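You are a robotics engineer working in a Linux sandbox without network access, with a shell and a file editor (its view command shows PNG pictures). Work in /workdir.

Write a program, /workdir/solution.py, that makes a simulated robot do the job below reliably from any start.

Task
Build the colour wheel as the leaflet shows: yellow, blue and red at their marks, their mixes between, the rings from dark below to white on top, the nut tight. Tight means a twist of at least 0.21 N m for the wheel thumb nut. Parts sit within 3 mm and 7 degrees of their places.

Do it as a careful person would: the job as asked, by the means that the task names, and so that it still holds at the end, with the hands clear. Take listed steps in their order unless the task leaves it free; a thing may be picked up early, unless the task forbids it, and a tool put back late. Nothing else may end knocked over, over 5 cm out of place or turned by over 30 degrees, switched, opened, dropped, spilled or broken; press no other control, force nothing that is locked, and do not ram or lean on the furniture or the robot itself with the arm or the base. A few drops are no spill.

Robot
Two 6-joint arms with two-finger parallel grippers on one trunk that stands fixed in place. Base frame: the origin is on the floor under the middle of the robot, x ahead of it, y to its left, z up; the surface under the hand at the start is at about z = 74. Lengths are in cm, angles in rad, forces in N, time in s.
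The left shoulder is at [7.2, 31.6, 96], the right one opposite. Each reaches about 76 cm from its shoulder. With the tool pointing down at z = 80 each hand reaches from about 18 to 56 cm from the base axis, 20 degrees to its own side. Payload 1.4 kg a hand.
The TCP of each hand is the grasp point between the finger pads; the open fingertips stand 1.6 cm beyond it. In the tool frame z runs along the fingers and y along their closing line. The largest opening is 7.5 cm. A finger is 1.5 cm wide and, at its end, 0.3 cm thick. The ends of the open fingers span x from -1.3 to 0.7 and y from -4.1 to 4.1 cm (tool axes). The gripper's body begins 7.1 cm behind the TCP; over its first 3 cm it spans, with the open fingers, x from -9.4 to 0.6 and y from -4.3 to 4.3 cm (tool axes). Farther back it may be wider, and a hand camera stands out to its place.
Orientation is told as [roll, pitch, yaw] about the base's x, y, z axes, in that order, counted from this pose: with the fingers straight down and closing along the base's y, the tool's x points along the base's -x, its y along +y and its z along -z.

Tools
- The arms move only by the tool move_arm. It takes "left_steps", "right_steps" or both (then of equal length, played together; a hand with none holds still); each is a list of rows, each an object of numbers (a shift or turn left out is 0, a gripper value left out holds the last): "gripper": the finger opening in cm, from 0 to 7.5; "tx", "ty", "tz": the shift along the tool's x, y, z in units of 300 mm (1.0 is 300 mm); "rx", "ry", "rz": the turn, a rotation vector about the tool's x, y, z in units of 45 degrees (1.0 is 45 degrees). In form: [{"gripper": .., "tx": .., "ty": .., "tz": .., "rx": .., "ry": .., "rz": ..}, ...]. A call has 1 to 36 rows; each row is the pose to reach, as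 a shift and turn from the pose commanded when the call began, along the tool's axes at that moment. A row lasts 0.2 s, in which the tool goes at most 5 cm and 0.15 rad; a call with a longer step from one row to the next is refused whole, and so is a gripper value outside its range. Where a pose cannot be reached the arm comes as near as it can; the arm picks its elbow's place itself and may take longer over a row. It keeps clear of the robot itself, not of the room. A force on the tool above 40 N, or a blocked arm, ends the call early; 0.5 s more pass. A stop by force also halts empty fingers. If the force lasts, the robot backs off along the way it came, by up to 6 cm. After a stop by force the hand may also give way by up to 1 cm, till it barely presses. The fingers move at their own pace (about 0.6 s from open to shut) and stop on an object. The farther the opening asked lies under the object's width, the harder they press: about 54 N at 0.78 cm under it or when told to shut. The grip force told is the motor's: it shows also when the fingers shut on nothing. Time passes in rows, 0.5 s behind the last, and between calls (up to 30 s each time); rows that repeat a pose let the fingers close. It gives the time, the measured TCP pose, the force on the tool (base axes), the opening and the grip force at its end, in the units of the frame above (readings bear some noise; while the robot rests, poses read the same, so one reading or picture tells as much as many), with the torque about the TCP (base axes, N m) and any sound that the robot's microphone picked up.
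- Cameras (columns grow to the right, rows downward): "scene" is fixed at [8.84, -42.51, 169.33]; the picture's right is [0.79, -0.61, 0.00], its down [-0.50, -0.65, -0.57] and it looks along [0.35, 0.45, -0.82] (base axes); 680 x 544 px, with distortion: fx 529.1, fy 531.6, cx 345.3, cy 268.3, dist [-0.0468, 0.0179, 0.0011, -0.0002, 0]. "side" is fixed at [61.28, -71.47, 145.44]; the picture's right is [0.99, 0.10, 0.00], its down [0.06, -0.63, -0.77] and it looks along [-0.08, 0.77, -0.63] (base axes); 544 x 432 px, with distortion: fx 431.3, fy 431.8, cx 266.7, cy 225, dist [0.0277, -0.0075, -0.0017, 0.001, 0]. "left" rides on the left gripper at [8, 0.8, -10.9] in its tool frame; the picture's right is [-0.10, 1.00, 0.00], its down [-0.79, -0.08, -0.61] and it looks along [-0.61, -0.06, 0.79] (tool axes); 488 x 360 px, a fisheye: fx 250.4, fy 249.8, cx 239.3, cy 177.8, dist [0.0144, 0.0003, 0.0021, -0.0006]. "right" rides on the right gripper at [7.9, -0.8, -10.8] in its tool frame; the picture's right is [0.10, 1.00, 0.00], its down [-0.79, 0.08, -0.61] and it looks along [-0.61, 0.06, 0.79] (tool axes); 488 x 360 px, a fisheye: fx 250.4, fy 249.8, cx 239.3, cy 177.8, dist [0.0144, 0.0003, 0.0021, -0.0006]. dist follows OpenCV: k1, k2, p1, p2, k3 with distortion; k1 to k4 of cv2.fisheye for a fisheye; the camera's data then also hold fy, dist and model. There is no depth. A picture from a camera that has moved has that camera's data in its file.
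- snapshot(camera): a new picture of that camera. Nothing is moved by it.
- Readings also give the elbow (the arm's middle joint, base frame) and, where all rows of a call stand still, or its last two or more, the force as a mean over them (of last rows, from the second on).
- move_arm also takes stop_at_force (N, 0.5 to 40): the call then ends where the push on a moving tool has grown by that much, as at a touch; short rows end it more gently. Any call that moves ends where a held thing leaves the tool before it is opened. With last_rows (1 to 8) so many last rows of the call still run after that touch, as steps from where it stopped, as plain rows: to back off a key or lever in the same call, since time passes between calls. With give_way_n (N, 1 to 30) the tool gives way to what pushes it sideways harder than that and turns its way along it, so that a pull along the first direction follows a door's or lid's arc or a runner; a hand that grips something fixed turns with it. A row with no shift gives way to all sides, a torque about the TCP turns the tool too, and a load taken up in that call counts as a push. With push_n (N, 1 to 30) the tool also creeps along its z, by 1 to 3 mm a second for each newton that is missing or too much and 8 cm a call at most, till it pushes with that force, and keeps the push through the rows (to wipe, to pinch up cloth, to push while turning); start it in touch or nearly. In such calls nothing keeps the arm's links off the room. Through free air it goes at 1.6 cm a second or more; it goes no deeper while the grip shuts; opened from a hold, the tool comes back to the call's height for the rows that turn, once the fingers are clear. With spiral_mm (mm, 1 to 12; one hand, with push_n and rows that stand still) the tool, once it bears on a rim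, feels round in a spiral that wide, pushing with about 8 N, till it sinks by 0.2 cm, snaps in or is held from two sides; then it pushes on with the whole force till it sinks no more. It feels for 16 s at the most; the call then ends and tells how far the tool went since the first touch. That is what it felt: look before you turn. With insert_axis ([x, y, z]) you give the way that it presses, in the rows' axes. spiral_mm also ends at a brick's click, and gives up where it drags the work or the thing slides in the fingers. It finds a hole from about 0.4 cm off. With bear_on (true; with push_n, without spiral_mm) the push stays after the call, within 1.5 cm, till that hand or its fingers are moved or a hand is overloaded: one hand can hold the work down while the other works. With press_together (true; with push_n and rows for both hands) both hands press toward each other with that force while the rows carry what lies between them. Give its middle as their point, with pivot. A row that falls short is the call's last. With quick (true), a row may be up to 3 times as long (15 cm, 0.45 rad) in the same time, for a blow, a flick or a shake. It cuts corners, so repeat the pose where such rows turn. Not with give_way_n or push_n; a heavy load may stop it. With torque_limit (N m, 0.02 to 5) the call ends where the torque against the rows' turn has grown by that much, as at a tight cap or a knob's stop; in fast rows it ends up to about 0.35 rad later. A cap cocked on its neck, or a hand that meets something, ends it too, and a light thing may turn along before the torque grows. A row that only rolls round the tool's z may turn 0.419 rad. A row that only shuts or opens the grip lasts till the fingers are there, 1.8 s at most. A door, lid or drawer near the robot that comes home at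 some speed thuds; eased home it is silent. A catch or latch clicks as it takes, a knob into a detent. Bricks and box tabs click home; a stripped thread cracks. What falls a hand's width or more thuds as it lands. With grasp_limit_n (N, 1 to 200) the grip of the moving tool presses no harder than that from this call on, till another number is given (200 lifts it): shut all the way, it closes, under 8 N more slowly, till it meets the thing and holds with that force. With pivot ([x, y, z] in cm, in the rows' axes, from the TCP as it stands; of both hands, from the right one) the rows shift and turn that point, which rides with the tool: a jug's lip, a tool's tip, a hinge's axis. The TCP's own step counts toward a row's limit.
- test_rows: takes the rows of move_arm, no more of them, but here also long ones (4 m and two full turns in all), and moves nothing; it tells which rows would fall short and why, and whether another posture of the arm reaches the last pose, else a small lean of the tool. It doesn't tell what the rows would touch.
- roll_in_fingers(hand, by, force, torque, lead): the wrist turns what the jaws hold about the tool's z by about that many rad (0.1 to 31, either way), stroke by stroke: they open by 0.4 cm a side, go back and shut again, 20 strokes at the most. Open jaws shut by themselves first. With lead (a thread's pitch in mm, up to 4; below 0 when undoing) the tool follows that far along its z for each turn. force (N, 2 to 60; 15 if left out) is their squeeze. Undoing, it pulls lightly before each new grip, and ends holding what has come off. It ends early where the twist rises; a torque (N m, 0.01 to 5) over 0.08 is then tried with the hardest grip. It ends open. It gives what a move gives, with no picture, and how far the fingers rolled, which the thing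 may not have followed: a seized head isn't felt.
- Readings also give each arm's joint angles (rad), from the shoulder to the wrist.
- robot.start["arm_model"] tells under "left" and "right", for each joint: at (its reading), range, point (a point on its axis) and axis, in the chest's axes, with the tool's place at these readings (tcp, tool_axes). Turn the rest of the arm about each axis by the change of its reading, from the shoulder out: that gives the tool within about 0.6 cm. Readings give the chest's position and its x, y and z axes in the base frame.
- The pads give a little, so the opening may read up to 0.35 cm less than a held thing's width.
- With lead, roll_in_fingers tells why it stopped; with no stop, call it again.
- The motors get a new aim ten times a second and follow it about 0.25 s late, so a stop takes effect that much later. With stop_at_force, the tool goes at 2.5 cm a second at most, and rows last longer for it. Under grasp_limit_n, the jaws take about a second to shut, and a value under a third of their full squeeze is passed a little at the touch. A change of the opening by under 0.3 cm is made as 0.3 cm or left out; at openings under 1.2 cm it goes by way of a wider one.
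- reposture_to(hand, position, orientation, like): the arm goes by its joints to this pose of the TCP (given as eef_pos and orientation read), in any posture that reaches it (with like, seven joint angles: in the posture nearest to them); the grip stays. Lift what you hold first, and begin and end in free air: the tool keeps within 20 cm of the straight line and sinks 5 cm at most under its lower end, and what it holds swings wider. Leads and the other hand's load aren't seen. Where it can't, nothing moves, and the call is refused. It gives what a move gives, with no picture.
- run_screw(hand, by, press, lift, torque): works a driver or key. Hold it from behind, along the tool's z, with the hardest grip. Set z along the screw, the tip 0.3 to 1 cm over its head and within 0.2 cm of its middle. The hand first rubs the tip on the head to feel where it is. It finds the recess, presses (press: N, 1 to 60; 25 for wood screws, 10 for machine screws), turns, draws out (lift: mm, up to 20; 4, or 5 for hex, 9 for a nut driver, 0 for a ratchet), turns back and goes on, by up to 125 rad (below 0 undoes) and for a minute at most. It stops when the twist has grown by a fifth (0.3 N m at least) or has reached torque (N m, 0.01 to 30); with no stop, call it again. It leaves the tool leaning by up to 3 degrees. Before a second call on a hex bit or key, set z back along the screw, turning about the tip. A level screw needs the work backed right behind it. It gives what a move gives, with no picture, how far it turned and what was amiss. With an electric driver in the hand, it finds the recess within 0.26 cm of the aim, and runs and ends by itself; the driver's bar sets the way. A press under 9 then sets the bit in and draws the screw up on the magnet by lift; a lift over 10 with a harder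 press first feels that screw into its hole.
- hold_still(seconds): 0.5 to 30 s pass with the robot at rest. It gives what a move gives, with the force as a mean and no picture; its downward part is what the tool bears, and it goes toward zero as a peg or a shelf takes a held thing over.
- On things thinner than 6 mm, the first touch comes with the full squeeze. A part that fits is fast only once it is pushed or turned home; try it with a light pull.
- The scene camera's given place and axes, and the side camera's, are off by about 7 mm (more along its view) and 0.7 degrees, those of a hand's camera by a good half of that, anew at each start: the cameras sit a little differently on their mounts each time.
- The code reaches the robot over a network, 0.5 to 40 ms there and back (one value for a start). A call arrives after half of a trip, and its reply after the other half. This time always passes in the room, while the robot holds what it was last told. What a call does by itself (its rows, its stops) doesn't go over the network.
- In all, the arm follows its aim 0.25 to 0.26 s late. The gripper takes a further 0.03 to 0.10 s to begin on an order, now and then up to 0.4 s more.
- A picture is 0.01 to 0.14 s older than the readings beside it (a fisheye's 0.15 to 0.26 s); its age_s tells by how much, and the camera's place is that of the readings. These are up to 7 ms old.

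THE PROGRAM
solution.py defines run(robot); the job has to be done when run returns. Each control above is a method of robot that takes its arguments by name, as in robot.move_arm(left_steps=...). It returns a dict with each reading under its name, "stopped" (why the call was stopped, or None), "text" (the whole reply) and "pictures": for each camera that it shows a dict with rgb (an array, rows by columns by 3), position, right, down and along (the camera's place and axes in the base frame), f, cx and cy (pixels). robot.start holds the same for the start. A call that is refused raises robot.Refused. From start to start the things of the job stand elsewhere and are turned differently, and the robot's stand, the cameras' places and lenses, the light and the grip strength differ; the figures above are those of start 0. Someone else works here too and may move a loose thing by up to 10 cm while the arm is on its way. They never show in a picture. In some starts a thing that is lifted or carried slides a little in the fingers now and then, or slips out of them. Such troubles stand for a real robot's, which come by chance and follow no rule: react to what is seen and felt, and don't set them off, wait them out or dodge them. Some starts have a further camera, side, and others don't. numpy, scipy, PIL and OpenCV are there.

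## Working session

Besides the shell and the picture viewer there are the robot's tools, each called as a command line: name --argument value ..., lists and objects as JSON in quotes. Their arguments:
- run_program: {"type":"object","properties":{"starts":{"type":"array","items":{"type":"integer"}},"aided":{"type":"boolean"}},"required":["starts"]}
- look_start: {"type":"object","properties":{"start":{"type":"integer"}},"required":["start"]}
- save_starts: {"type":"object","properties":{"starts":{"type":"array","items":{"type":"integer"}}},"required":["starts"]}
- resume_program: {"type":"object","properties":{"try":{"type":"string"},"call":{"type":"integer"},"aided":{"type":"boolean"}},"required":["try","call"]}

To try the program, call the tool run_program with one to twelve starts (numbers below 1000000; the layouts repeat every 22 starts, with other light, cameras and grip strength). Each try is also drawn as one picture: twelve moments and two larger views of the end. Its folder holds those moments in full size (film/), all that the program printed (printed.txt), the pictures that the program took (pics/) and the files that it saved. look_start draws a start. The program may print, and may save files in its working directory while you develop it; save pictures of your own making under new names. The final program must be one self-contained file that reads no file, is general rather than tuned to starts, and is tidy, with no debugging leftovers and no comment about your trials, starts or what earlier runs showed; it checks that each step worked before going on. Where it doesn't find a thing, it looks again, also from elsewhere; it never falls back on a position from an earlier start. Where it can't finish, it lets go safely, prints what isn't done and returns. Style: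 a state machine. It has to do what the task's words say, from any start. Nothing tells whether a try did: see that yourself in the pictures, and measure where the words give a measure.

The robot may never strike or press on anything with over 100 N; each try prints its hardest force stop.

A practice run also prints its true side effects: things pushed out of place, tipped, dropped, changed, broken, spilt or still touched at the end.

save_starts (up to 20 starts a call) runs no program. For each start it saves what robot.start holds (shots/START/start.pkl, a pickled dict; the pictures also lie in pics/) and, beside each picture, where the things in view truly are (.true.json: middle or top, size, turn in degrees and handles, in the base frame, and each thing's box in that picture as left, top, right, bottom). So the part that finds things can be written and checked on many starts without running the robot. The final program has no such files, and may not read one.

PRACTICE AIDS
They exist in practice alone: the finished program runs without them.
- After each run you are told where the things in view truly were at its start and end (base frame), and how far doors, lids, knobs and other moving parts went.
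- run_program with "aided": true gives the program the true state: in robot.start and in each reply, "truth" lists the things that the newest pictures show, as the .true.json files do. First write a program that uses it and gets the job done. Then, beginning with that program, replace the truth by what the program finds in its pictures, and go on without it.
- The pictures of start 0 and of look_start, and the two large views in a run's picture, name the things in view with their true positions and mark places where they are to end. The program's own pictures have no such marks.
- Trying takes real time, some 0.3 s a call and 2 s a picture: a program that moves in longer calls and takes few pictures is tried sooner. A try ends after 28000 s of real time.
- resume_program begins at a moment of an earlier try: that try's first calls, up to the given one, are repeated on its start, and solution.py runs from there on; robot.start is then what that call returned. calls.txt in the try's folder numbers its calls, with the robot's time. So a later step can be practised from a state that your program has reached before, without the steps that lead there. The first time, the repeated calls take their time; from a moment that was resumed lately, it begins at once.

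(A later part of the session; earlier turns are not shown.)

```bash
cd /workdir; sed -n 301,600p src/p6*.py; cat dev/shim.py
```

```text
        if not all(arm.calibrated for arm in self.arms):
            return self.calibrate
        if norm(self.wheel[:3, 3] - self.work_place()) > (6 if part.round else 1.8) and self.attempts < 8:
            return self.draw_wheel
        return self.inspect

    def locate_wheel(self):
        """Looks for the wheel. Its first sighting also sets the fixed camera's tilt and colours, and finds the board."""
        shape = self.built()
        for view in self.lookouts():
            fit = find_wheel(view, shape, [part for part in self.parts if part.fitted])
            if fit.support < 0.4:
                continue
            if self.scene is None and not view.fisheye:
                white = white_of(view, fit.T)
                view.balance(white)
                fit = refine(view, shape, fit.T, spread(1, 1, 0.8, 5), level(fit.T, DISC_Z))
                view.T = level(fit.T, DISC_Z) @ inv(fit.T) @ view.T
                self.scene = view.T, white
            self.wheel, self.lost = level(fit.T, DISC_Z), False
            self.board = find_board(view, self.wheel) if self.board is None else self.board
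            break
        return self.choose

    def survey(self):
        """Looks over the table for the loose parts, until the one that is due has turned up."""
        loose = [part for part in self.parts if not part.fitted]
        for view in self.lookouts():
            if view.fisheye or self.misses % 4 < 2:
                for part in self.parts:
                    if part.fitted:
                        view.cover(apply(self.wheel @ part.seat, part.corners), 1)
                found = find_parts(view, loose, self.board, self.wheel)
                for part in loose:
                    T = found.get(part.name, part.T)
                    if part.T is None or (not view.fisheye and norm((T - part.T)[:3, 3]) > 1.5):
                        part.T = T
            if self.part.T is not None:
                break
        return self.choose

    def calibrate(self):
        """Learns an arm's errors from pictures of the wheel, which must not have moved meanwhile."""
        arm = next(arm for arm in self.arms if not arm.calibrated)
        sightings, mounted = [], False
        for goal in sighting_poses(arm, self.relief(), self.wheel[:3, 3], 11):
            self.travel(arm, goal)
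            mounted = mounted or arm.find_fingers()
            view = arm.look()
            fit = track_wheel(view, self.bare_wheel, self.wheel, 1.2 if len(sightings) < 3 else 0.5)
            if fit.support > 0.45 and mounted:
                arm.white = white_of(view, fit.T) if arm.white is None else arm.white
                sightings.append((arm.q, self.wheel @ inv(fit.T) @ arm.T))
                arm.calibrate(sightings)
        fit = refine(self.overview(), self.bare_wheel, self.wheel, spread(0.5, 0.1, 0.3, 3))
        self.lost = self.scene is not None and (fit.support < 0.4 or norm((fit.T - self.wheel)[:2, 3]) > 0.3)
        if not self.lost and len(sightings) >= 9 - self.attempts // 2:
            arm.calibrated, self.attempts = True, 0
        return self.choose

    def draw_wheel(self):
        """Slides the wheel near enough for all of its pegs to be in reach."""
        self.home = self.wheel if self.home is None else self.home
        self.move_wheel(self.work_place())
        return self.choose

    # States: one part's way to its seat.

    def inspect(self):
        """Looks at the part and its neighbours from close by."""
        part = self.part
        view = self.look_at(part.T[:3, 3], (12, 17, 24, 34), self.misses)
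        for other in self.parts:
            if not other.fitted and other.T is not None and 0 < norm((other.T - part.T)[:3, 3]) < 10:
                self.accept(other, track_lying(view, other, other.T, self.board, self.wheel, 0.7))
        at_seat = norm((self.wheel @ part.seat - part.T)[:2, 3]) < 1.2
        if not (at_seat and self.sight_part(view, part, spread(0.4, 0.7, 5, 5)) or self.sight_lying(view, part)):
            self.misses += 1
            part.T = None
            return self.choose
        if norm((self.wheel @ part.seat - part.T)[:2, 3]) < 1.2:
            return self.verdict(view) or self.decide
        return self.decide

    def verdict(self, view):
        """The next state if the part just sighted is on its peg or post, else None."""
        wheel = self.sight_wheel(view, 0.3)
        if self.part.name == 'nut':
            return self.take_nut if self.on_stud(wheel, self.part.T) else None
        self.part.fitted = self.seated(wheel, self.part)
        return self.choose if self.part.fitted else None

    def decide(self):
        """Plans how to take the part."""
        part, relief = self.part, self.relief(self.part)
        corners = apply(part.T, part.corners)
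        sunk = (floor_under(corners, self.board, self.wheel, -1.0) - corners[:, 2]).max()
        part.T = raised(part.T, np.clip(sunk, -0.3, 0.7))
        self.plan = make_plan(self.arms, relief, part, seat_options(self.arms, relief, self.wheel, part), self.shunned)
        if self.plan is None:
            self.misses += 1
            return self.choose
        return self.pick

    def pick(self):
        """Takes the part and lifts it."""
        part, (_, arm, grasp, opening, _) = self.part, self.plan
        if not self.approach(arm, grasp.T, opening):
            return self.choose
        slip = offset(inv(arm.T) @ part.T, inv(grasp.T)) * [1, 0, 1, 0, 1, 0]
        arm.grip(0, 200 if grasp.final or part.round else GENTLE)
        self.hold = inv(nudge(inv(grasp.T), slip))
        if abs(arm.opening - grasp.width + 0.15) > (0.45 if grasp.final or part.round else 1.8):
            self.shunned.append(arm.T)
            self.release(opening)
            arm.slide(raised(arm.T, 4))
            return self.choose
        arm.slide(raised(arm.T, 3))
        self.sight_held(arm.look())
        return self.carry

    def carry(self):
        """Sends the held part to its seat, if it can be brought there the way it sits in the fingers."""
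        if self.arm.opening < 1.5:
            self.hold = self.part.T = None
            return self.choose
        relief = self.relief(self.part)
        if not self.plan.direct or seating(self.arm, relief, self.wheel, self.part, self.hold, 0.5)[0] == math.inf:
            return self.set_down
        return self.fit_nut if self.part.name == 'nut' else self.fit_ring if self.part.round else self.fit_block

    def set_down(self):
        """Puts the part down where it can be taken anew, or else back where it lay."""
        arm, part, relief = self.arm, self.part, self.relief(self.part)
        stop = staging(arm, relief, part, self.hold, arm.opening, seat_options(self.arms, relief, self.wheel, part))[1]
        lying = part.T if stop is None else stop @ stance(part, self.hold)
        self.travel(arm, raised(lying, 3) @ self.hold)
        self.sight_held(arm.look())
        arm.slide(raised(lying, -0.3) @ self.hold, pace=0.5, force=-1.5 * UP)
        self.let_go(1.5, 3.5)
        part.T = lying if stop is None else level(part.T, stop[2, 3])
        return self.choose

    def fit_block(self):
        """Puts the block on its peg and presses it down."""
        seat = self.thread(self.part.seat, 2.2, 0.85)
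        if seat is None:
            return self.regrasp
        self.arm.slide(raised(self.arm.T, -0.2 - self.height_over(seat)), pace=0.4, force=-2 * UP)
        self.let_go(0.7, 3.5)
        return self.check

    def fit_ring(self):
        """Threads the ring on the post, and lets it down as far as the hand can go."""
        arm, part = self.arm, self.part
        lowest = seating(arm, self.relief(part), self.wheel, part, self.hold)[1]
        top = level(lowest, POST_HEIGHT + part.height / 2)
        seat = self.thread(top, 0.7, -0.6)
        if seat is None:
            return self.regrasp
        arm.slide(raised(arm.T, lowest[2, 3] - top[2, 3] - self.height_over(seat)), pace=0.5)
        self.let_go(1.5, 3)
        part.T = self.wheel @ part.seat
        return self.check

    def fit_nut(self):
        """Sets the nut on the stud and starts it with a first turn."""
        start, sweep = nut_stroke(self.arm, raised(self.wheel, POST_HEIGHT + self.part.height / 2), self.hold)
        if self.thread(inv(self.wheel) @ start, 0.7, -0.4, sweep) is None:
            return self.regrasp
        self.let_go(1.5, 3)
        self.attempts //= 2
        return self.check

    def regrasp(self):
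        """Gives up on the way the part is held."""
        self.shunned.append(self.part.T @ self.hold)
        self.plan = self.plan._replace(direct=False)
        return self.choose

    def check(self):
        """Makes sure by sight that the part has gone to its place."""
        view = self.arm.look()
        return self.sight_part(view, self.part, spread(0.3, 0.5, 4, 4)) and self.verdict(view) or self.choose

    # States: the nut.

    def take_nut(self):
        """Brings the open hand down round the nut on its stud."""
        options = seat_options(self.arms, self.relief(self.part), self.wheel, self.part)
        if not options:
            return self.choose
        _, arm, grasp = options[0]
        self.nut_hold, self.part.T = grasp.T, nut_stroke(arm, self.part.T, grasp.T)[0]
        return self.run_nut if self.approach(arm, grasp.T, NUT_OPENING) else self.choose

    def run_nut(self):
        """Turns the nut on, stroke by stroke, until it is tight or gets no further."""
        arm, nut, hold, heights = self.arm, self.part, self.nut_hold, []
        while len(heights) < 12 or heights[-1] < heights[-12] - 0.1:
            heights.append(nut.T[2, 3])
            start, sweep = nut_stroke(arm, nut.T, hold)
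            back = wrap(heading(start[:3, 0]) - heading((arm.T @ inv(hold))[:3, 0]))
            arm.swing(start @ turn(-UP * back), hold, back)
            arm.grip(0)
            if abs(arm.opening - nut.width + 0.1) > 0.5:
                break
            tight = self.stroke(start, sweep)
            self.release(NUT_OPENING)
            nut.T = upright(start[:3, 3], heading((arm.T @ inv(hold))[:3, 0]))
            view = arm.look()
            if not self.sight_part(view, nut, spread(0.3, 0.3, 2, 1)):
                break
            if tight:
                nut.fitted = self.seated(self.sight_wheel(view, 0.3), nut)
                break
        return self.recover

    # States: finishing, and trouble.

    def review(self):
        """Looks the blocks over once more; one that doesn't show in its seat is taken up again."""
        doubtful = [part for part in self.parts if not part.round]
        for variant in range(3):
            view = self.look_at(self.wheel[:3, 3], (19, 24), variant)
            wheel = self.sight_wheel(view, 0.5)
            for part in list(doubtful):
                part.T = wheel @ part.seat
                if self.sight_part(view, part, spread(0.15, 0.15, 1, 2)) and self.seated(wheel, part):
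                    doubtful.remove(part)
            if not doubtful:
                break
        for part in doubtful:
            part.T, part.fitted = self.wheel @ part.seat, False
        self.reviewed = True
        return self.choose

    def return_wheel(self):
        """Slides the wheel back to where it stood."""
        self.move_wheel(self.home[:3, 3])
        return self.choose

    def recover(self):
        """After a move that ended early: frees the hand, and finds out whether it still has its part."""
        arm = self.arm
        if arm is None:
            return self.begin
        if self.hold is not None:
            arm.command([arm.aim] * 4)
            if arm.opening < 1.5:
                self.hold = self.part.T = None
        if self.hold is None or self.on_stud(self.wheel, self.held()):
            self.release(arm.opening + 1.5)
        arm.slide(raised(arm.T, 4))
        if self.hold is not None:
            self.sight_held(arm.look())
        return self.choose

    def withdraw(self):
        """Takes the hands clear."""
        self.park()


def run(robot):
    job = Job(robot)
    job.run(job.begin)


# ======== development shim ========
import pickle, time, traceback, os
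np.set_printoptions(precision=2, suppress=True, linewidth=200)
_LOG = open('log.txt', 'w'); _REC = []; _N = dict(calls=0, pics=0, t=0.0); _U = np.array([1, 1, 1, DEG, DEG, DEG]); _CMD = []; _STATES = {}
def log(*a, force=False):
    if force or not DEV.get('quiet') or 'REPLY' in str(a[0]) or 'Trace' in str(a[0]): print(*a, file=_LOG, flush=True)
class _Robot:
    def __init__(s, r): s.r = r; s.start = r.start; s.Refused = r.Refused
    def __getattr__(s, name):
        f = getattr(s.r, name)
        def g(**k):
            try: rep = f(**k)
            except s.Refused as e:
                log('  REFUSED', name, e); raise
            _N['calls'] += 1
            if name == 'snapshot':
                _N['pics'] += 1; p = dict(rep['pictures'][k['camera']]); _N['last'] = len(_PICS); _PICS.append((_N['calls'], k['camera'], p))
            else:
                _N['t'] = rep.get('t', _N['t'])
                extra = [l for l in rep['text'].split('\n') if l.strip() and not any(l.startswith(p) for p in ('t:', 'left_', 'right_', 'chest', 'left joints allow', 'right joints allow', 'stops so far', 'stopped in'))]
                if name == 'reposture_to': log('  RESYNC', k['hand'])
                if rep['stopped'] or extra: log('  REPLY', name, rep['stopped'], extra)
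            return rep
        return g
_PICS = []
def _wrapfit(name):
    f = globals()[name]
    def g(view, what, T, *a, **k):
        if _N.get('inner'): return f(view, what, T, *a, **k)
        _N['inner'] = 1
        try: fit = f(view, what, T, *a, **k)
        finally: _N['inner'] = 0
        nm = what.name if name != 'track_wheel' else 'wheel'
        if name == 'track_part': T = T[0]
        if name == 'track_lying': a = (('lying', a[2]),)
        _REC.append(dict(i=len(_REC), pic=_N['last'], cam=view.T.copy(), name=nm, prior=T, T=fit.T, sup=fit.support, blind=np.packbits(view.blind > 0),
                         fitted=[p.name for p in _JOB.parts if p.fitted], args=a, kw=k, white=getattr(_JOB.arm, 'white', None)))
        log(f'   #{len(_REC)-1} {nm} {fit.support:.2f}/{fit.count}', offset(fit.T, T) / _U, f'tilt{tilt_of(fit.T)/DEG:.0f}' if name == 'track_lying' else '')
        return fit
    globals()[name] = g
_wrapfit('track_part'); _wrapfit('track_wheel'); _wrapfit('track_lying')
_fp = find_parts
def find_parts(*a):
    _N['inner'] = 1
    try: r = _fp(*a)
    finally: _N['inner'] = 0
    log('   found', {k: T[:2, 3].round().tolist() for k, T in r.items()})
    return r
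_follow = Arm.follow
def follow(s, path, *a, **k):
    q0, aim0, lead0 = s.q, s.aim, s.lead.copy()
    try: _follow(s, path, *a, **k)
    finally:
        _CMD.append(dict(hand=s.hand, q0=q0, aim0=aim0, path=np.array(path), aim=s.aim, q=s.q, lead=lead0, force=k.get('force'), call=_N['calls'], reply={k: v for k, v in s.reply.items() if k not in ('pictures', 'text')}))
        log(f"  c{_N['calls']} {s.hand[0]} n{len(path)} at", s.T[:3, 3], 'miss', offset(s.T, s.pose_at(path[-1])) / _U, *(['F', np.array(k['force'])] if k.get('force') is not None else []), f'op{s.opening:.2f} tw{s.twist:.2f}')
Arm.follow = follow
_grip = Arm.grip
def grip(s, *a, **k):
    _grip(s, *a, **k); log(f"  c{_N['calls']} grip", a, f'op{s.opening:.2f}', s.reply[s.hand + '_finger_force'])
Arm.grip = grip
_ss = Job.sight_seat
def sight_seat(s, seat):
    r = _ss(s, seat)
    if r is not None: log('   MISS', offset(inv(r) @ s.arm.T @ inv(s.hold), np.eye(4)) / _U)
    return r
Job.sight_seat = sight_seat
_ho = Job.height_over
def height_over(s, seat):
    r = _ho(s, seat)
    if _N.get('ho') != _N['calls']: log('   OVER', offset(inv(seat) @ s.arm.T @ inv(s.hold), np.eye(4)) / _U)
    _N['ho'] = _N['calls']; return r
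Job.height_over = height_over
def _save():
    for c, cam, p in _PICS:
        if not isinstance(p['rgb'], bytes): p['rgb'] = cv2.imencode('.png', np.asarray(p['rgb']), [cv2.IMWRITE_PNG_COMPRESSION, 1])[1].tobytes()
    pickle.dump(dict(rec=_REC, pics=_PICS, cmd=_CMD, states=_STATES), open('rec.pkl', 'wb'))
def _freeze(job):
    d = {k: v for k, v in job.__dict__.items() if k not in ('robot', 'arms', 'parts', 'bare_wheel', 'arm', 'part', 'plan')}
    d['_arms'] = [{k: v for k, v in a.__dict__.items() if k not in ('robot', 'reply')} for a in job.arms]
    d['_parts'] = [{k: v for k, v in p.__dict__.items() if k not in ('body', 'shape', 'seat', 'corners', 'colour', 'width', 'height')} for p in job.parts]
    d['_arm'] = job.arm and job.arm.hand; d['_part'] = job.part and job.part.name
    d['_plan'] = job.plan and (job.plan.cost, job.plan.arm.hand, tuple(job.plan.grasp)) + tuple(job.plan[3:])
    return pickle.dumps(d)
def _thaw(job, blob):
    d = pickle.loads(blob); arms = {a.hand: a for a in job.arms}
    for a, x in zip(job.arms, d.pop('_arms')): a.__dict__.update(x); a.astray = x.get('astray', False); a.calibrated = x.get('calibrated', True)
    saved = {x['name']: x for x in d.pop('_parts')}; job.parts = [p for p in job.parts if p.name in saved]
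    for p in job.parts: p.__dict__.update(saved[p.name])
    job.arm = arms.get(d.pop('_arm')); job.part = {p.name: p for p in job.parts}.get(d.pop('_part')); pl = d.pop('_plan')
    job.plan = pl and Plan(pl[0], arms[pl[1]], (Grasp(*pl[2]) if len(pl[2]) == 4 else Grasp(pl[2][0], 4, True, 0)), pl[3], pl[4] if isinstance(pl[4], bool) else pl[4] is None); job.lost = False; job.__dict__.update(d)
def _wrapstate(name):
    f = getattr(Job, name)
    def g(s):
        _STATES.setdefault(_N['calls'], (name, _freeze(s)))
        extra = ''
        if name == 'pick': extra = f'{s.plan.arm.hand} cost{s.plan.cost:.1f} lean{math.acos(-s.plan.grasp.T[2,2])/DEG:.0f} final{s.plan.grasp.final} op{s.plan.opening:.1f} direct{s.plan.direct} at{s.part.T[:3,3]} tilt{tilt_of(s.part.T)/DEG:.0f}'
        log(f"S {name} {s.part and s.part.name} c{_N['calls']} t{_N['t']:.0f} a{s.attempts}", extra, force=True)
        _N['states'] = _N.get('states', 0) + 1
        if _N['states'] > DEV.get('max_states', 900) or (name == 'inspect' and s.part.name == DEV.get('until')): raise KeyboardInterrupt
        return f(s)
    g.__name__ = name; g.__wrapped__ = f
    setattr(Job, name, g)
DEV = {}
#CONFIG#
for _n in 'begin locate_wheel survey calibrate draw_wheel choose inspect decide pick carry set_down regrasp fit_block fit_ring fit_nut take_nut run_nut tighten check review return_wheel recover withdraw'.split():
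    if hasattr(Job, _n): _wrapstate(_n)
def run(robot):
    global _JOB
    _JOB = job = Job(_Robot(robot)); state = job.begin
    if 'resume' in DEV:
        run_, call = DEV['resume']; name, blob = pickle.load(open(f'/workdir/runs/{run_}/rec.pkl', 'rb'))['states'][call]
        _thaw(job, blob); _N['calls'] = DEV.get('call', call); state = getattr(job, DEV.get('state', name))
    if 'call' in DEV:
        for a in job.arms: a.aim, a.astray = None, True; a.read(robot.start)
    if 'setup' in DEV: DEV['setup'](job)
    try: job.run(state)
    except KeyboardInterrupt: log('CUT')
    except Exception: log(traceback.format_exc()); print(traceback.format_exc()[-600:])
    finally: log('END', _N); _save()
```

```bash
cd /workdir; for s in 28 24 36 35 3 43 34 27; do echo "== $s"; grep -c . runs/022_start$s/log.txt; tail -1 runs/022_start$s/log.txt; grep '^S pick' runs/022_start$s/log.txt | awk '{print $3}' | uniq -c | tr '\n' ' '; echo; done; echo; grep -n 'S inspect orange' runs/022_start28/log.txt | head -3; cat dev/show.py
```

```text
== 28
294
END {'calls': 194, 'pics': 70, 't': 541.8, 'states': 93, 'last': 69, 'inner': 0, 'ho': 141}
      1 red       1 blue       2 yellow       1 orange 
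== 24
339
END {'calls': 196, 'pics': 66, 't': 558.1, 'states': 91, 'last': 65, 'inner': 0, 'ho': 124}
      1 red       1 blue       1 yellow       3 orange 
== 36
731
END {'calls': 376, 'pics': 99, 't': 915.7, 'states': 108, 'last': 98, 'inner': 0, 'ho': 236}
      2 red       1 blue       2 yellow       1 orange 
== 35
439
END {'calls': 288, 'pics': 96, 't': 839.3, 'states': 105, 'last': 95, 'inner': 0, 'ho': 211}
      1 red       1 blue       1 yellow       2 orange       2 violet       1 green       1 indigo 
== 3
1096
END {'calls': 786, 'pics': 176, 't': 1908.4, 'states': 192, 'last': 175, 'inner': 0, 'ho': 543}
      1 red       1 blue       2 yellow       2 orange       2 violet       2 green       1 indigo       1 teal       1 lime       2 amber       2 vermilion       2 magenta       2 black       1 umber       1 ochre       1 sand       1 white       1 nut 
== 43
1160
END {'calls': 832, 'pics': 197, 't': 2015.3, 'states': 211, 'last': 196, 'inner': 0, 'ho': 814}
      1 red       1 blue       2 yellow       2 orange       2 violet       2 green       2 indigo       2 teal       2 lime       2 amber       2 vermilion       1 magenta       1 black       1 umber       1 ochre       1 sand       1 white       1 nut       1 green 
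== 34
1270
END {'calls': 882, 'pics': 193, 't': 2194.8, 'states': 212, 'last': 192, 'inner': 0, 'ho': 620}
      1 red       2 blue       2 yellow       2 orange       2 violet       1 green       1 indigo       2 teal       1 lime       1 amber       2 vermilion       3 magenta       1 black       1 umber       1 ochre       1 sand       1 white       2 nut 
== 27
1520
END {'calls': 1017, 'pics': 218, 't': 2529.6, 'states': 232, 'last': 217, 'inner': 0, 'ho': 774}
      1 red       3 blue       2 yellow       2 orange       2 violet       1 green       1 indigo       4 teal       1 lime       2 amber       3 vermilion       2 magenta       1 black       1 umber       1 ochre       1 sand       1 white       1 nut 

196:S inspect orange c146 t375 a1 
205:S inspect orange c151 t395 a2 
215:S inspect orange c155 t408 a4 
# show.py run cols scale idx...   (idx: fit record numbers, or pN for a plain picture by call number)
exec(open('/workdir/dev/base.py').read())
D=pickle.load(open(f'/workdir/runs/{sys.argv[1]}/rec.pkl','rb'));ims=[];sc=float(sys.argv[3]);WS=wheel_shape()
def pic(i):
    p=dict(D['pics'][i][2]);p['rgb']=cv2.imdecode(np.frombuffer(p['rgb'],np.uint8),1);return View(p)
for a in sys.argv[4:]:
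    if a[0]=='p':
        i=min(range(len(D['pics'])),key=lambda i:abs(D['pics'][i][0]-int(a[1:])));ims.append(label(cv2.resize(pic(i).rgb,None,fx=sc,fy=sc,interpolation=cv2.INTER_CUBIC),a));continue
    z=a[0]=='z';r=D['rec'][int(a.lstrip('z'))];v=pic(r['pic']);v.T=r['cam'];v.blind=np.unpackbits(r['blind'])[:v.blind.size].reshape(v.blind.shape).astype(np.float32)
    sh=sum((Part(n).body.moved(Part(n).seat) for n in r['fitted']),WS) if r['name']=='wheel' else Part(r['name']).shape
    im=draw(v,[(sh,r['T'])],sc*(2.5 if z else 1),dim=False)
    if z: im=crop(im,v.project(r['T'][:3,3]),sc*2.5,int(180*sc))
    ims.append(label(im,f"#{a} {r['name']} {r['sup']:.2f}"))
mont(ims,int(sys.argv[2]))
```

```bash
cd /workdir; n=$(grep -n 'S inspect orange' runs/022_start28/log.txt | head -1 | cut -d: -f1); sed -n "$n,+70p" runs/022_start28/log.txt | cut -c1-200
```

```text
S inspect orange c146 t375 a1 
  c147 l n29 at [ 22.9   50.99 100.01] miss [-0.1  -0.01  0.01  0.19  0.06  0.16] op7.49 tw-0.03
  c148 r n25 at [ 69.23 -17.95  88.12] miss [-0.04  0.13  0.14  0.03 -0.2   0.09] op7.49 tw0.00
   #57 orange 0.97/74 [-0.33  0.16 -0.24 -1.01  0.6  -0.29] tilt18
S decide orange c149 t389 a1 
S pick orange c149 t389 a1 right cost15.6 lean65 finalFalse op7.5 directFalse at[ 72.23 -14.1   75.7 ] tilt18
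  c150 r n20 at [ 71.68 -13.6   81.45] miss [ 0.38  0.17  0.62  0.22 -1.16 -0.1 ] op7.49 tw0.02
   #58 orange 0.00/0 [ 0.  0.  0. -0. -0. -0.] 
S choose orange c151 t395 a1 
S inspect orange c151 t395 a2 
  c152 r n20 at [ 68.66 -18.06  86.66] miss [-0.29 -0.14 -1.32 -0.09  1.44 -0.03] op7.49 tw0.04
   #59 orange 0.00/0 [   0.      0.      0.1   -39.21   -2.45 -127.21] tilt16
   #60 orange 0.00/0 [ -0.08   0.02   0.12 -25.35  -2.52 -84.6 ] tilt16
   #61 orange 0.00/0 [ -0.     0.    -0.   -28.02  -0.82 -85.49] 
S choose orange c153 t400 a2 
S survey orange c153 t400 a3 
  c154 r n25 at [ 22.91 -50.88 100.15] miss [-0.09  0.12  0.15 -0.09 -0.03 -0.24] op7.49 tw0.00
   found {'orange': [79.0, -21.0], 'violet': [73.0, 44.0], 'green': [44.0, 28.0], 'teal': [54.0, -11.0], 'lime': [46.0, -30.0], 'amber': [39.0, 43.0], 'vermilion': [72.0, 37.0], 'magenta': [60.0, -38.
S choose orange c155 t408 a3 
S inspect orange c155 t408 a4 
  c156 r n26 at [ 71.52 -22.08  85.2 ] miss [ 0.04  0.1   0.23  0.24 -0.2  -0.25] op7.49 tw0.04
   #62 orange 1.00/86 [-0.03  0.38 -0.12 -0.12 -0.16  0.94] tilt0
S decide orange c157 t423 a4 
S choose orange c157 t423 a4 
S inspect orange c157 t423 a5 
  c158 r n21 at [ 65.39 -20.19  85.19] miss [-0.09 -0.08 -0.64 -0.38  0.55 -0.1 ] op7.49 tw0.01
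   #63 orange 0.89/77 [ 0.13 -0.01  0.01  0.01 -0.22  0.1 ] tilt0
S decide orange c159 t429 a5 
S choose orange c159 t429 a5 
S inspect orange c159 t429 a6 
  c160 r n21 at [ 57.35 -23.46 101.04] miss [ 0.07 -0.04 -0.07 -0.07  0.09 -0.25] op7.49 tw-0.01
   #64 orange 0.98/85 [ 0.43 -0.17  0.21 -0.37 -0.16  0.05] tilt0
S decide orange c161 t436 a6 
S choose orange c161 t436 a6 
S inspect orange c161 t436 a7 
  c162 r n20 at [ 22.85 -50.86 100.26] miss [-0.15  0.14  0.26 -0.41 -0.2   0.18] op7.49 tw-0.03
  c164 l n39 at [57.8  -6.29 97.08] miss [-0.05  0.07  0.33 -0.2  -0.14  0.15] op7.49 tw-0.01
   #65 orange 1.00/74 [-0.59  0.06 -0.1   0.09  0.18 -0.55] tilt0
S decide orange c165 t452 a7 
S choose orange c165 t452 a7 
S inspect orange c165 t452 a8 
  c167 l n39 at [ 23.14  50.92 100.03] miss [ 0.14 -0.08  0.03  0.02 -0.21 -0.17] op7.49 tw-0.02
  c169 r n33 at [ 69.11 -19.37  82.61] miss [-0.07 -0.19 -0.01 -0.15  0.24 -0.37] op7.49 tw0.01
   #66 orange 0.96/84 [ 0.02  0.03 -0.01 -0.21 -0.1   0.47] tilt0
S decide orange c170 t471 a8 
S choose orange c170 t471 a8 
S inspect orange c170 t471 a9 
  c171 r n8 at [ 63.27 -21.3   93.04] miss [ 0.11  0.01 -0.24 -0.15  0.04  0.08] op7.49 tw-0.06
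   #67 orange 0.88/76 [ 0.33  0.05  0.04 -0.03 -0.12 -0.18] tilt0
S decide orange c172 t475 a9 
S choose orange c172 t475 a9 
S inspect orange c172 t475 a10 
  c174 r n40 at [ 61.89 -23.2  106.93] miss [ 0.07  0.01 -0.24 -0.25  0.19  0.15] op7.49 tw0.01
   #68 orange 1.00/74 [-0.11 -0.02 -0.09  0.13 -0.26  1.05] tilt0
S decide orange c175 t485 a10 
S choose orange c175 t485 a10 
S inspect orange c175 t485 a11 
  c177 r n40 at [ 53.05 -23.51  96.97] miss [ 0.08  0.18  0.22 -0.02 -0.28  0.17] op7.49 tw0.02
   #69 orange 0.92/80 [-0.04  0.15  0.02 -0.12  0.02 -0.89] tilt0
S decide orange c178 t496 a11 
S choose orange c178 t496 a11 
S inspect orange c178 t496 a12 
  c179 r n13 at [ 67.67 -20.14  87.83] miss [-0.06 -0.34 -0.09  0.08  0.27 -0.41] op7.49 tw-0.01
   #70 orange 0.89/78 [-0.03 -0.29 -0.06 -0.15 -0.09  0.22] tilt0
S decide orange c180 t501 a12 
S choose orange c180 t501 a12 
S inspect orange c180 t501 a13 
  c181 r n21 at [ 64.6  -22.78  93.79] miss [-0.02 -0.02 -0.46 -0.25  0.48 -0.  ] op7.49 tw-0.01
   #71 orange 0.98/86 [ 0.06  0.09  0.02 -0.51 -0.03 -0.33] tilt1
S decide orange c182 t507 a13 
S choose orange c182 t507 a13 
```

```bash
cd /workdir; python dev/show.py 022_start28 3 1 57 58 p154 62 63 66; ls runs/022_start28; head -12 runs/022_start28/log.txt | cut -c1-400
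```

```text
calls.txt
film
film.png
log.txt
pics
printed.txt
rec.pkl
solution.py
S begin None c0 t0 a0 
  RESYNC left
  c2 l n13 at [ 22.9   50.76 100.04] miss [-0.1  -0.24  0.04 -0.35  0.22  0.02] op7.49 tw-0.02
  RESYNC right
  c4 r n13 at [ 23.04 -50.93  99.97] miss [ 0.04  0.07 -0.03 -0.24 -0.07  0.27] op7.49 tw0.03
S choose None c4 t9 a0 
S locate_wheel red c4 t9 a1 
S choose red c5 t9 a1 
S survey red c5 t9 a2 
   found {'blue': [54.0, 40.0], 'yellow': [36.0, 25.0], 'orange': [73.0, -14.0], 'violet': [73.0, 44.0], 'green': [44.0, 28.0], 'teal': [54.0, -11.0], 'lime': [46.0, -30.0], 'amber': [40.0, 43.0], 'vermilion': [73.0, 37.0], 'magenta': [61.0, -38.0], 'black': [62.0, -13.0], 'umber': [53.0, 28.0], 'ochre': [53.0, -33.0], 'sand': [44.0, 36.0], 'white': [62.0, 46.0], 'nut': [53.0, -20.0]}
  c7 l n19 at [34.42 14.16 97.47] miss [-0.27 -0.21 -0.49 -0.48  1.68 -0.14] op7.49 tw-0.02
   found {'red': [37.0, -22.0], 'blue': [50.0, 37.0], 'orange': [72.0, -14.0], 'green': [42.0, 25.0], 'indigo': [47.0, -45.0], 'teal': [55.0, -12.0], 'lime': [48.0, -33.0], 'black': [62.0, -14.0], 'umber': [50.0, 26.0], 'sand': [69.0, 4.0], 'white': [56.0, 42.0], 'nut': [42.0, 33.0]}
```

View /workdir/v/a.png

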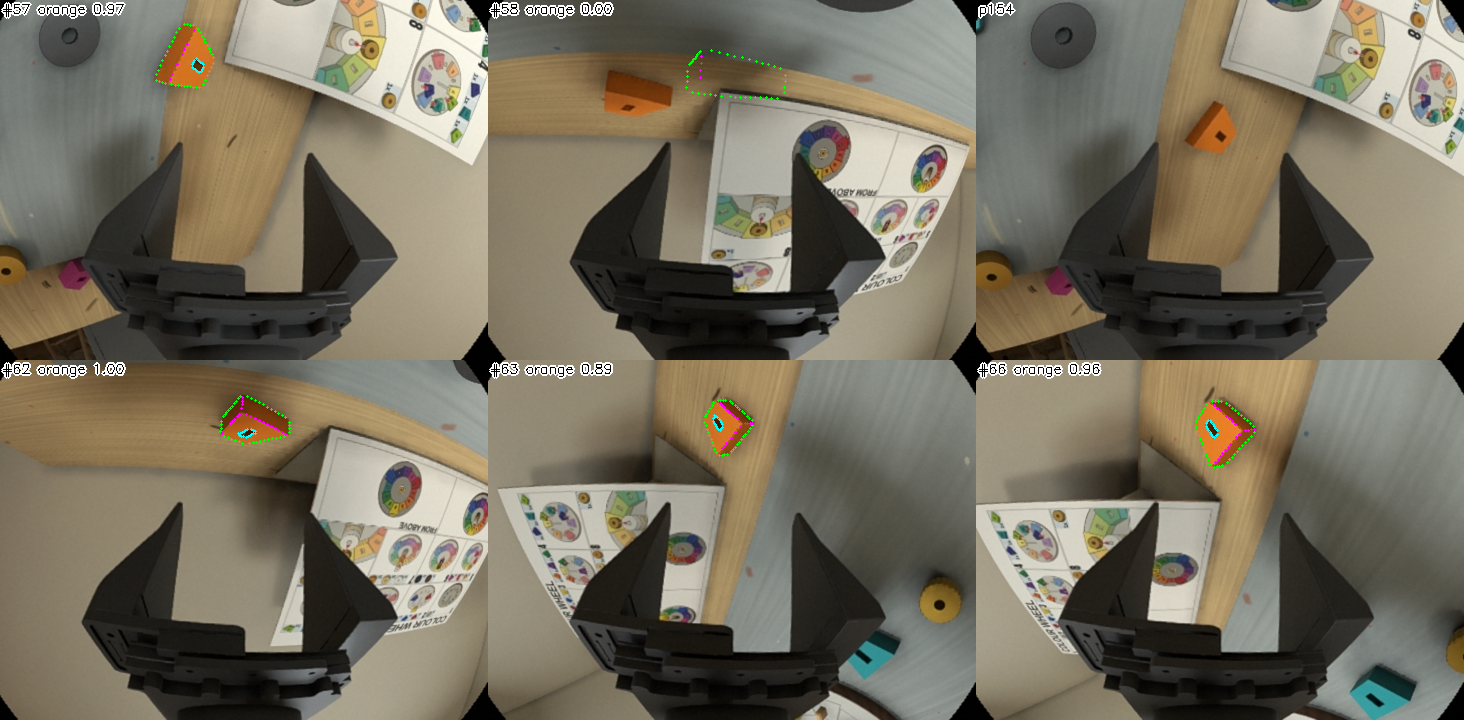

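```bash
cd /workdir; n=$(grep -n 'S inspect orange' runs/022_start24/log.txt | head -1 | cut -d: -f1); sed -n "$n,+75p" runs/022_start24/log.txt | cut -c1-200
```

```text
S inspect orange c129 t340 a1 
  REPLY move_arm None ['the left forearm leant on something, up to 4 N']
  c130 l n30 at [ 23.13  50.18 100.24] miss [ 0.13 -0.82  0.24 -0.58 -0.34 -1.14] op7.50 tw-0.10
  c131 r n22 at [ 68.6  -39.76  88.56] miss [ 0.04 -0.09  0.54  0.02 -0.19 -0.02] op7.50 tw0.00
   #47 orange 0.94/77 [-0.56 -0.15  0.04  1.1   0.55  1.16] tilt17
S decide orange c132 t354 a1 
S pick orange c132 t354 a1 right cost17.6 lean70 finalFalse op7.5 directFalse at[ 72.3  -37.21  75.92] tilt17
  c133 r n21 at [ 72.39 -36.78  81.77] miss [ 0.27 -0.12  0.66 -0.23 -0.78 -0.25] op7.50 tw0.03
   #48 orange 0.92/44 [ 0.18  0.18 -0.09 -0.16  0.93 -0.98] 
  REPLY move_arm None ['the left forearm leant on something, up to 5 N']
  c135 r n12 at [ 72.22 -36.13  76.97] miss [-0.12  0.35 -0.25  0.29  0.48  0.01] op7.50 tw0.01
  REPLY move_arm None ['the left forearm leant on something, up to 5 N']
  c136 r n12 at [ 72.37 -36.74  77.56] miss [-0.09  0.08  0.09 -0.13  0.42  0.15] op7.50 tw0.03
  c137 grip (0, 15) op0.11 0.0
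  c138 r n1 at [ 72.87 -36.7   77.96] miss [ 0.01 -0.    0.03 -0.   -0.08  0.  ] op0.11 tw0.02
  c139 grip (np.float64(7.5),) op7.50 0.1
  c140 r n7 at [ 72.83 -36.69  81.37] miss [ 0.03  0.01 -0.48 -0.11 -0.23  0.09] op7.50 tw0.05
S choose orange c140 t382 a1 
S inspect orange c140 t382 a2 
  REPLY move_arm None ['the left forearm leant on something, up to 5 N']
  c141 r n20 at [ 68.32 -39.88  87.23] miss [-0.32 -0.02 -1.31  0.33  1.26  0.2 ] op7.50 tw0.01
   #49 orange 0.92/79 [-0.51  0.6  -0.56  1.08 -0.31  3.41] tilt16
S decide orange c142 t387 a2 
S pick orange c142 t387 a2 right cost17.8 lean65 finalFalse op7.5 directFalse at[ 72.44 -36.66  75.87] tilt16
  REPLY move_arm None ['the left forearm leant on something, up to 4 N']
  c143 r n24 at [ 71.04 -36.5   81.54] miss [ 0.05 -0.03  0.44 -0.06 -0.29  0.07] op7.50 tw-0.03
   #50 orange 0.95/46 [ 0.2  -0.09 -0.05 -0.09  1.28  0.54] 
  REPLY move_arm None ['the left forearm leant on something, up to 5 N']
  c145 r n12 at [ 71.4  -36.55  77.88] miss [ 0.18  0.03  0.6  -0.   -0.73 -0.1 ] op7.50 tw0.02
  REPLY move_arm None ['the left forearm leant on something, up to 5 N']
  c146 r n12 at [ 70.91 -36.36  76.62] miss [-0.12  0.25 -0.08 -0.    0.41 -0.07] op7.50 tw0.03
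  REPLY move_arm None ['the left forearm leant on something, up to 5 N']
  c147 grip (0, 15) op3.56 11.9
  c148 r n1 at [ 71.18 -36.47  76.58] miss [ 0.03 -0.   -0.06  0.02  0.14 -0.  ] op3.56 tw0.04
  c149 grip (np.float64(7.5),) op7.45 0.1
  REPLY move_arm None ['the left forearm leant on something, up to 5 N']
  c150 r n7 at [ 71.   -36.43  79.19] miss [-0.23  0.05 -1.37  0.24  1.   -0.1 ] op7.45 tw0.01
S choose orange c150 t414 a2 
S inspect orange c150 t414 a3 
  REPLY move_arm None ['the left forearm leant on something, up to 5 N']
  c151 r n27 at [ 68.42 -39.27  86.23] miss [-0.16  0.02 -1.87  0.23  0.58 -0.01] op7.45 tw0.04
   #51 magenta 0.00/0 [  0.     0.    -0.    -0.01  -0.1  -90.  ] tilt0
   #52 orange 0.94/82 [  0.84   0.89  -0.49 -11.68  -0.71 -27.88] tilt17
S decide orange c152 t421 a3 
S pick orange c152 t421 a3 right cost15.0 lean70 finalFalse op7.0 directFalse at[ 73.71 -35.76  75.56] tilt17
  REPLY move_arm None ['the left forearm leant on something, up to 4 N']
  c153 r n22 at [ 73.09 -34.9   81.67] miss [ 0.17  0.22  0.77 -0.2  -0.65 -0.18] op6.97 tw0.04
   #53 orange 0.88/48 [ 0.15 -0.05 -0.11 -0.15  1.34 -0.14] 
  REPLY move_arm None ['the left forearm leant on something, up to 5 N']
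  c155 r n12 at [ 73.07 -34.95  77.42] miss [-0.03  0.22  0.41 -0.1  -0.24  0.1 ] op6.97 tw0.05
  REPLY move_arm None ['the left forearm leant on something, up to 5 N']
  c156 r n11 at [ 73.05 -35.21  76.75] miss [-0.08  0.18  0.14 -0.2  -0.01  0.12] op6.97 tw0.00
  REPLY move_arm None ['the left forearm leant on something, up to 4 N']
  c157 grip (0, 15) op0.00 44.4
  c158 r n1 at [ 73.   -35.27  76.46] miss [ 0.02 -0.   -0.   -0.   -0.05  0.  ] op0.00 tw0.03
  c159 grip (np.float64(7.011823327161303),) op7.03 0.0
  c160 r n7 at [ 72.99 -35.25  80.25] miss [-0.05  0.02 -0.35  0.    0.08  0.  ] op7.03 tw0.03
S choose orange c160 t449 a3 
S inspect orange c160 t449 a4 
  REPLY move_arm None ['the left forearm leant on something, up to 4 N']
  c161 r n22 at [ 69.42 -38.47  86.66] miss [-0.13  0.11 -0.78  0.22  0.54 -0.07] op7.50 tw0.01
   #54 magenta 0.00/0 [ 0.    0.   -0.    0.05 -0.07  0.  ] tilt0
   #55 orange 0.99/79 [  2.88   0.1   -0.3    1.12 -18.64  -9.19] tilt0
S decide orange c162 t455 a4 
S choose orange c162 t455 a4 
S inspect orange c162 t455 a5 
  c163 r n7 at [ 65.5  -37.28  87.43] miss [-0.11  0.1  -0.49  0.35  0.19 -0.07] op7.50 tw0.01
   #56 orange 1.00/79 [ 0.04 -0.07 -0.14 -0.05 -0.09  0.1 ] tilt0
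S decide orange c164 t459 a5 
S choose orange c164 t459 a5 
S inspect orange c164 t459 a6 
  c165 r n21 at [ 65.1  -34.95  87.1 ] miss [-0.15  0.08 -0.55  0.15  0.68  0.01] op7.50 tw-0.02
   #57 orange 0.92/69 [-0.27  0.11 -0.21 -0.33  0.19 -0.33] tilt0
S decide orange c166 t466 a6 
S choose orange c166 t466 a6 
S inspect orange c166 t466 a7 
```

```bash
cd /workdir; grep -h REPLY runs/022_*/log.txt | sed 's/[0-9]\+ N/X N/' | sort | uniq -c | sort -rn | head -20; grep -c leant runs/02*/log.txt; grep -n -B3 -A2 leant runs/022_start24/log.txt | head -30 | cut -c1-200; ls runs/022_start24/film runs/022_start24/pics | head -40
```

```text
     96   REPLY move_arm None ['hardest press of base, trunk or arm so far: X N']
     66   REPLY move_arm None ['the left forearm leant on something, up to X N', 'hardest press of base, trunk or arm so far: 35 N']
     61   REPLY move_arm None ['the left forearm leant on something, up to X N']
     13   REPLY move_arm None ['the left forearm leant on something, up to X N', 'hardest press of base, trunk or arm so far: 34 N']
      8   REPLY reposture_to None ['the left forearm leant on something, up to X N', 'hardest press of base, trunk or arm so far: 35 N']
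      5   REPLY reposture_to None ['hardest press of base, trunk or arm so far: X N']
      5   REPLY move_arm stopped in row 6 (left hand): the arm was blocked; the commanded pose is now the measured one ['the left forearm leant on something, up to X N', 'hardest press of base, trunk or arm so far: 35 N']
      4   REPLY move_arm None ['the left forearm leant on something, up to X N', 'hardest press of base, trunk or arm so far: 33 N']
      2   REPLY reposture_to None ['the left forearm leant on something, up to X N']
      2   REPLY move_arm stopped in row 8 (left hand): the arm was blocked; the commanded pose is now the measured one ['the left forearm leant on something, up to X N', 'hardest press of base, trunk or arm so far: 35 N']
      1   REPLY reposture_to None ['the left forearm leant on something, up to X N', 'hardest press of base, trunk or arm so far: 33 N']
      1   REPLY move_arm stopped in row 9 (left hand): the force on the tool passed its limit at X N (the readings are from after the stop); the commanded pose is now the measured one ['left hand out of reach, approached as far as the arm can: row 9 (row 9: joint 4 at its end (1 is at the shoulder); short by 0.8 cm and 0.017 rad)', 'the left forearm leant on something, up to 6 N', 'hardest press of base, trunk or arm so far: 35 N']
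      1   REPLY move_arm stopped in row 9 (left hand): the arm was blocked; the commanded pose is now the measured one ['the left forearm leant on something, up to X N', 'hardest press of base, trunk or arm so far: 35 N']
      1   REPLY move_arm stopped in row 7 (left hand): the arm was blocked; the commanded pose is now the measured one ['the left forearm leant on something, up to X N', 'hardest press of base, trunk or arm so far: 35 N']
      1   REPLY move_arm stopped in row 7 (left hand): the arm was blocked (forearm on something outside); the commanded pose is now the measured one ['the left forearm leant on something, up to X N', 'hardest press of base, trunk or arm so far: 35 N']
      1   REPLY move_arm stopped in row 6 (left hand): the arm was blocked (hand on something outside); the commanded pose is now the measured one ['the left forearm leant on something, up to X N', 'hardest press of base, trunk or arm so far: 35 N']
      1   REPLY move_arm stopped in row 6 (left hand): the arm was blocked (forearm on something outside); the commanded pose is now the measured one ['the left forearm leant on something, up to X N', 'hardest press of base, trunk or arm so far: 35 N']
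      1   REPLY move_arm stopped in row 27 (left hand): the arm was blocked; the commanded pose is now the measured one ['the left forearm leant on something, up to X N', 'hardest press of base, trunk or arm so far: 35 N']
      1   REPLY move_arm stopped in row 26 (left hand): the arm was blocked (hand on something outside); the commanded pose is now the measured one ['the left forearm leant on something, up to X N']
      1   REPLY move_arm stopped in row 19 (left hand): the arm was blocked; the commanded pose is now the measured one ['the left forearm leant on something, up to X N']
runs/020_start1/log.txt:0
runs/021_start0/log.txt:0
runs/021_start21/log.txt:0
runs/021_start3/log.txt:0
runs/021_start4/log.txt:0
runs/022_start24/log.txt:52
runs/022_start27/log.txt:0
runs/022_start28/log.txt:0
runs/022_start3/log.txt:0
runs/022_start34/log.txt:0
runs/022_start35/log.txt:0
runs/022_start36/log.txt:127
runs/022_start43/log.txt:0
32-   #9 wheel 0.90/406 [-0.01 -0.06  0.04 -0.03  0.05  0.01] 
33-  c29 l n13 at [52.03 11.07 93.84] miss [-0.13 -0.01  0.01  0.23  0.01 -0.5 ] op7.50 tw0.01
34-   #10 wheel 0.84/317 [-0.04 -0.07 -0.02  0.04 -0.17 -0.1 ] 
35:  REPLY move_arm None ['the left forearm leant on something, up to 8 N']
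36-  c32 l n38 at [ 23.16  50.18 100.19] miss [ 0.16 -0.82  0.19 -0.66  0.25 -1.36] op7.50 tw-0.05
37-S choose red c33 t85 a0 
38-S calibrate red c33 t85 a1 
39:  REPLY move_arm None ['the left forearm leant on something, up to 6 N']
40-  c34 r n29 at [40.92 -5.08 90.21] miss [-0.18 -0.13 -0.59 -0.49  0.69 -0.24] op7.50 tw0.02
41-   #11 wheel 0.81/330 [ 0.91 -1.16 -0.51 -5.32 -0.84  3.74] 
42:  REPLY move_arm None ['the left forearm leant on something, up to 6 N']
43-  c37 r n17 at [47.51 -6.24 92.77] miss [-0.03  0.08 -0.11 -0.14 -0.12 -0.07] op7.50 tw-0.04
44-   #12 wheel 0.90/385 [ 0.19  0.27  0.28  0.47  0.01 -0.01] 
45:  REPLY move_arm None ['the left forearm leant on something, up to 6 N']
46-  c39 r n9 at [ 52.84 -15.43  91.61] miss [ 0.15 -0.08 -0.36 -0.12 -0.33 -0.08] op7.50 tw0.01
47-   #13 wheel 0.80/386 [-0.22  0.1   0.02  0.26  0.03  0.1 ] 
48:  REPLY move_arm None ['the left forearm leant on something, up to 6 N']
49-  c41 r n12 at [ 48.77 -10.79  88.47] miss [-0.1  -0.09 -0.35 -0.24  0.6  -0.09] op7.50 tw0.02
50-   #14 wheel 0.85/326 [-0.13  0.05 -0.05  0.26  0.15  0.11] 
51:  REPLY move_arm None ['the left forearm leant on something, up to 6 N']
52-  c43 r n24 at [49.09 -0.73 90.09] miss [ 0.01 -0.12 -0.17 -0.1   0.02 -0.09] op7.50 tw0.03
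53-   #15 wheel 0.92/424 [-0.1  -0.09  0.1  -0.2  -0.09  0.02] 
54:  REPLY move_arm None ['the left forearm leant on something, up to 6 N']
55:  REPLY move_arm None ['the left forearm leant on something, up to 6 N']
56-  c46 r n37 at [ 50.29 -17.9   89.78] miss [-0.07  0.05 -0.24  0.04  0.36  0.35] op7.50 tw0.02
57-   #16 wheel 0.88/346 [-0.06  0.12  0.11  0.57 -0.17  0.15] 
58:  REPLY move_arm None ['the left forearm leant on something, up to 5 N']
59-  c48 r n16 at [ 46.17 -13.7   82.77] miss [-0.12 -0.12 -0.12 -0.13  0.54  0.02] op7.50 tw0.05
60-   #17 wheel 0.86/313 [-0.03  0.05  0.    0.31  0.05  0.27] 
61:  REPLY move_arm None ['the left forearm leant on something, up to 5 N']
runs/022_start24/film:
00_0s.png
01_26s.png
02_60s.png
03_84s.png
04_113s.png
05_148s.png
06_185s.png
07_238s.png
08_306s.png
09_360s.png
10_455s.png
11_558s.png

runs/022_start24/pics:
000_left.json
000_left.png
000_right.json
000_right.png
000_scene.json
000_scene.png
000_side.json
000_side.png
006_scene.json
006_scene.png
007_scene.json
007_scene.png
010_left.json
010_left.png
011_left.json
011_left.png
013_left.json
013_left.png
016_left.json
016_left.png
018_left.json
018_left.png
021_left.json
021_left.png
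023_left.json
```

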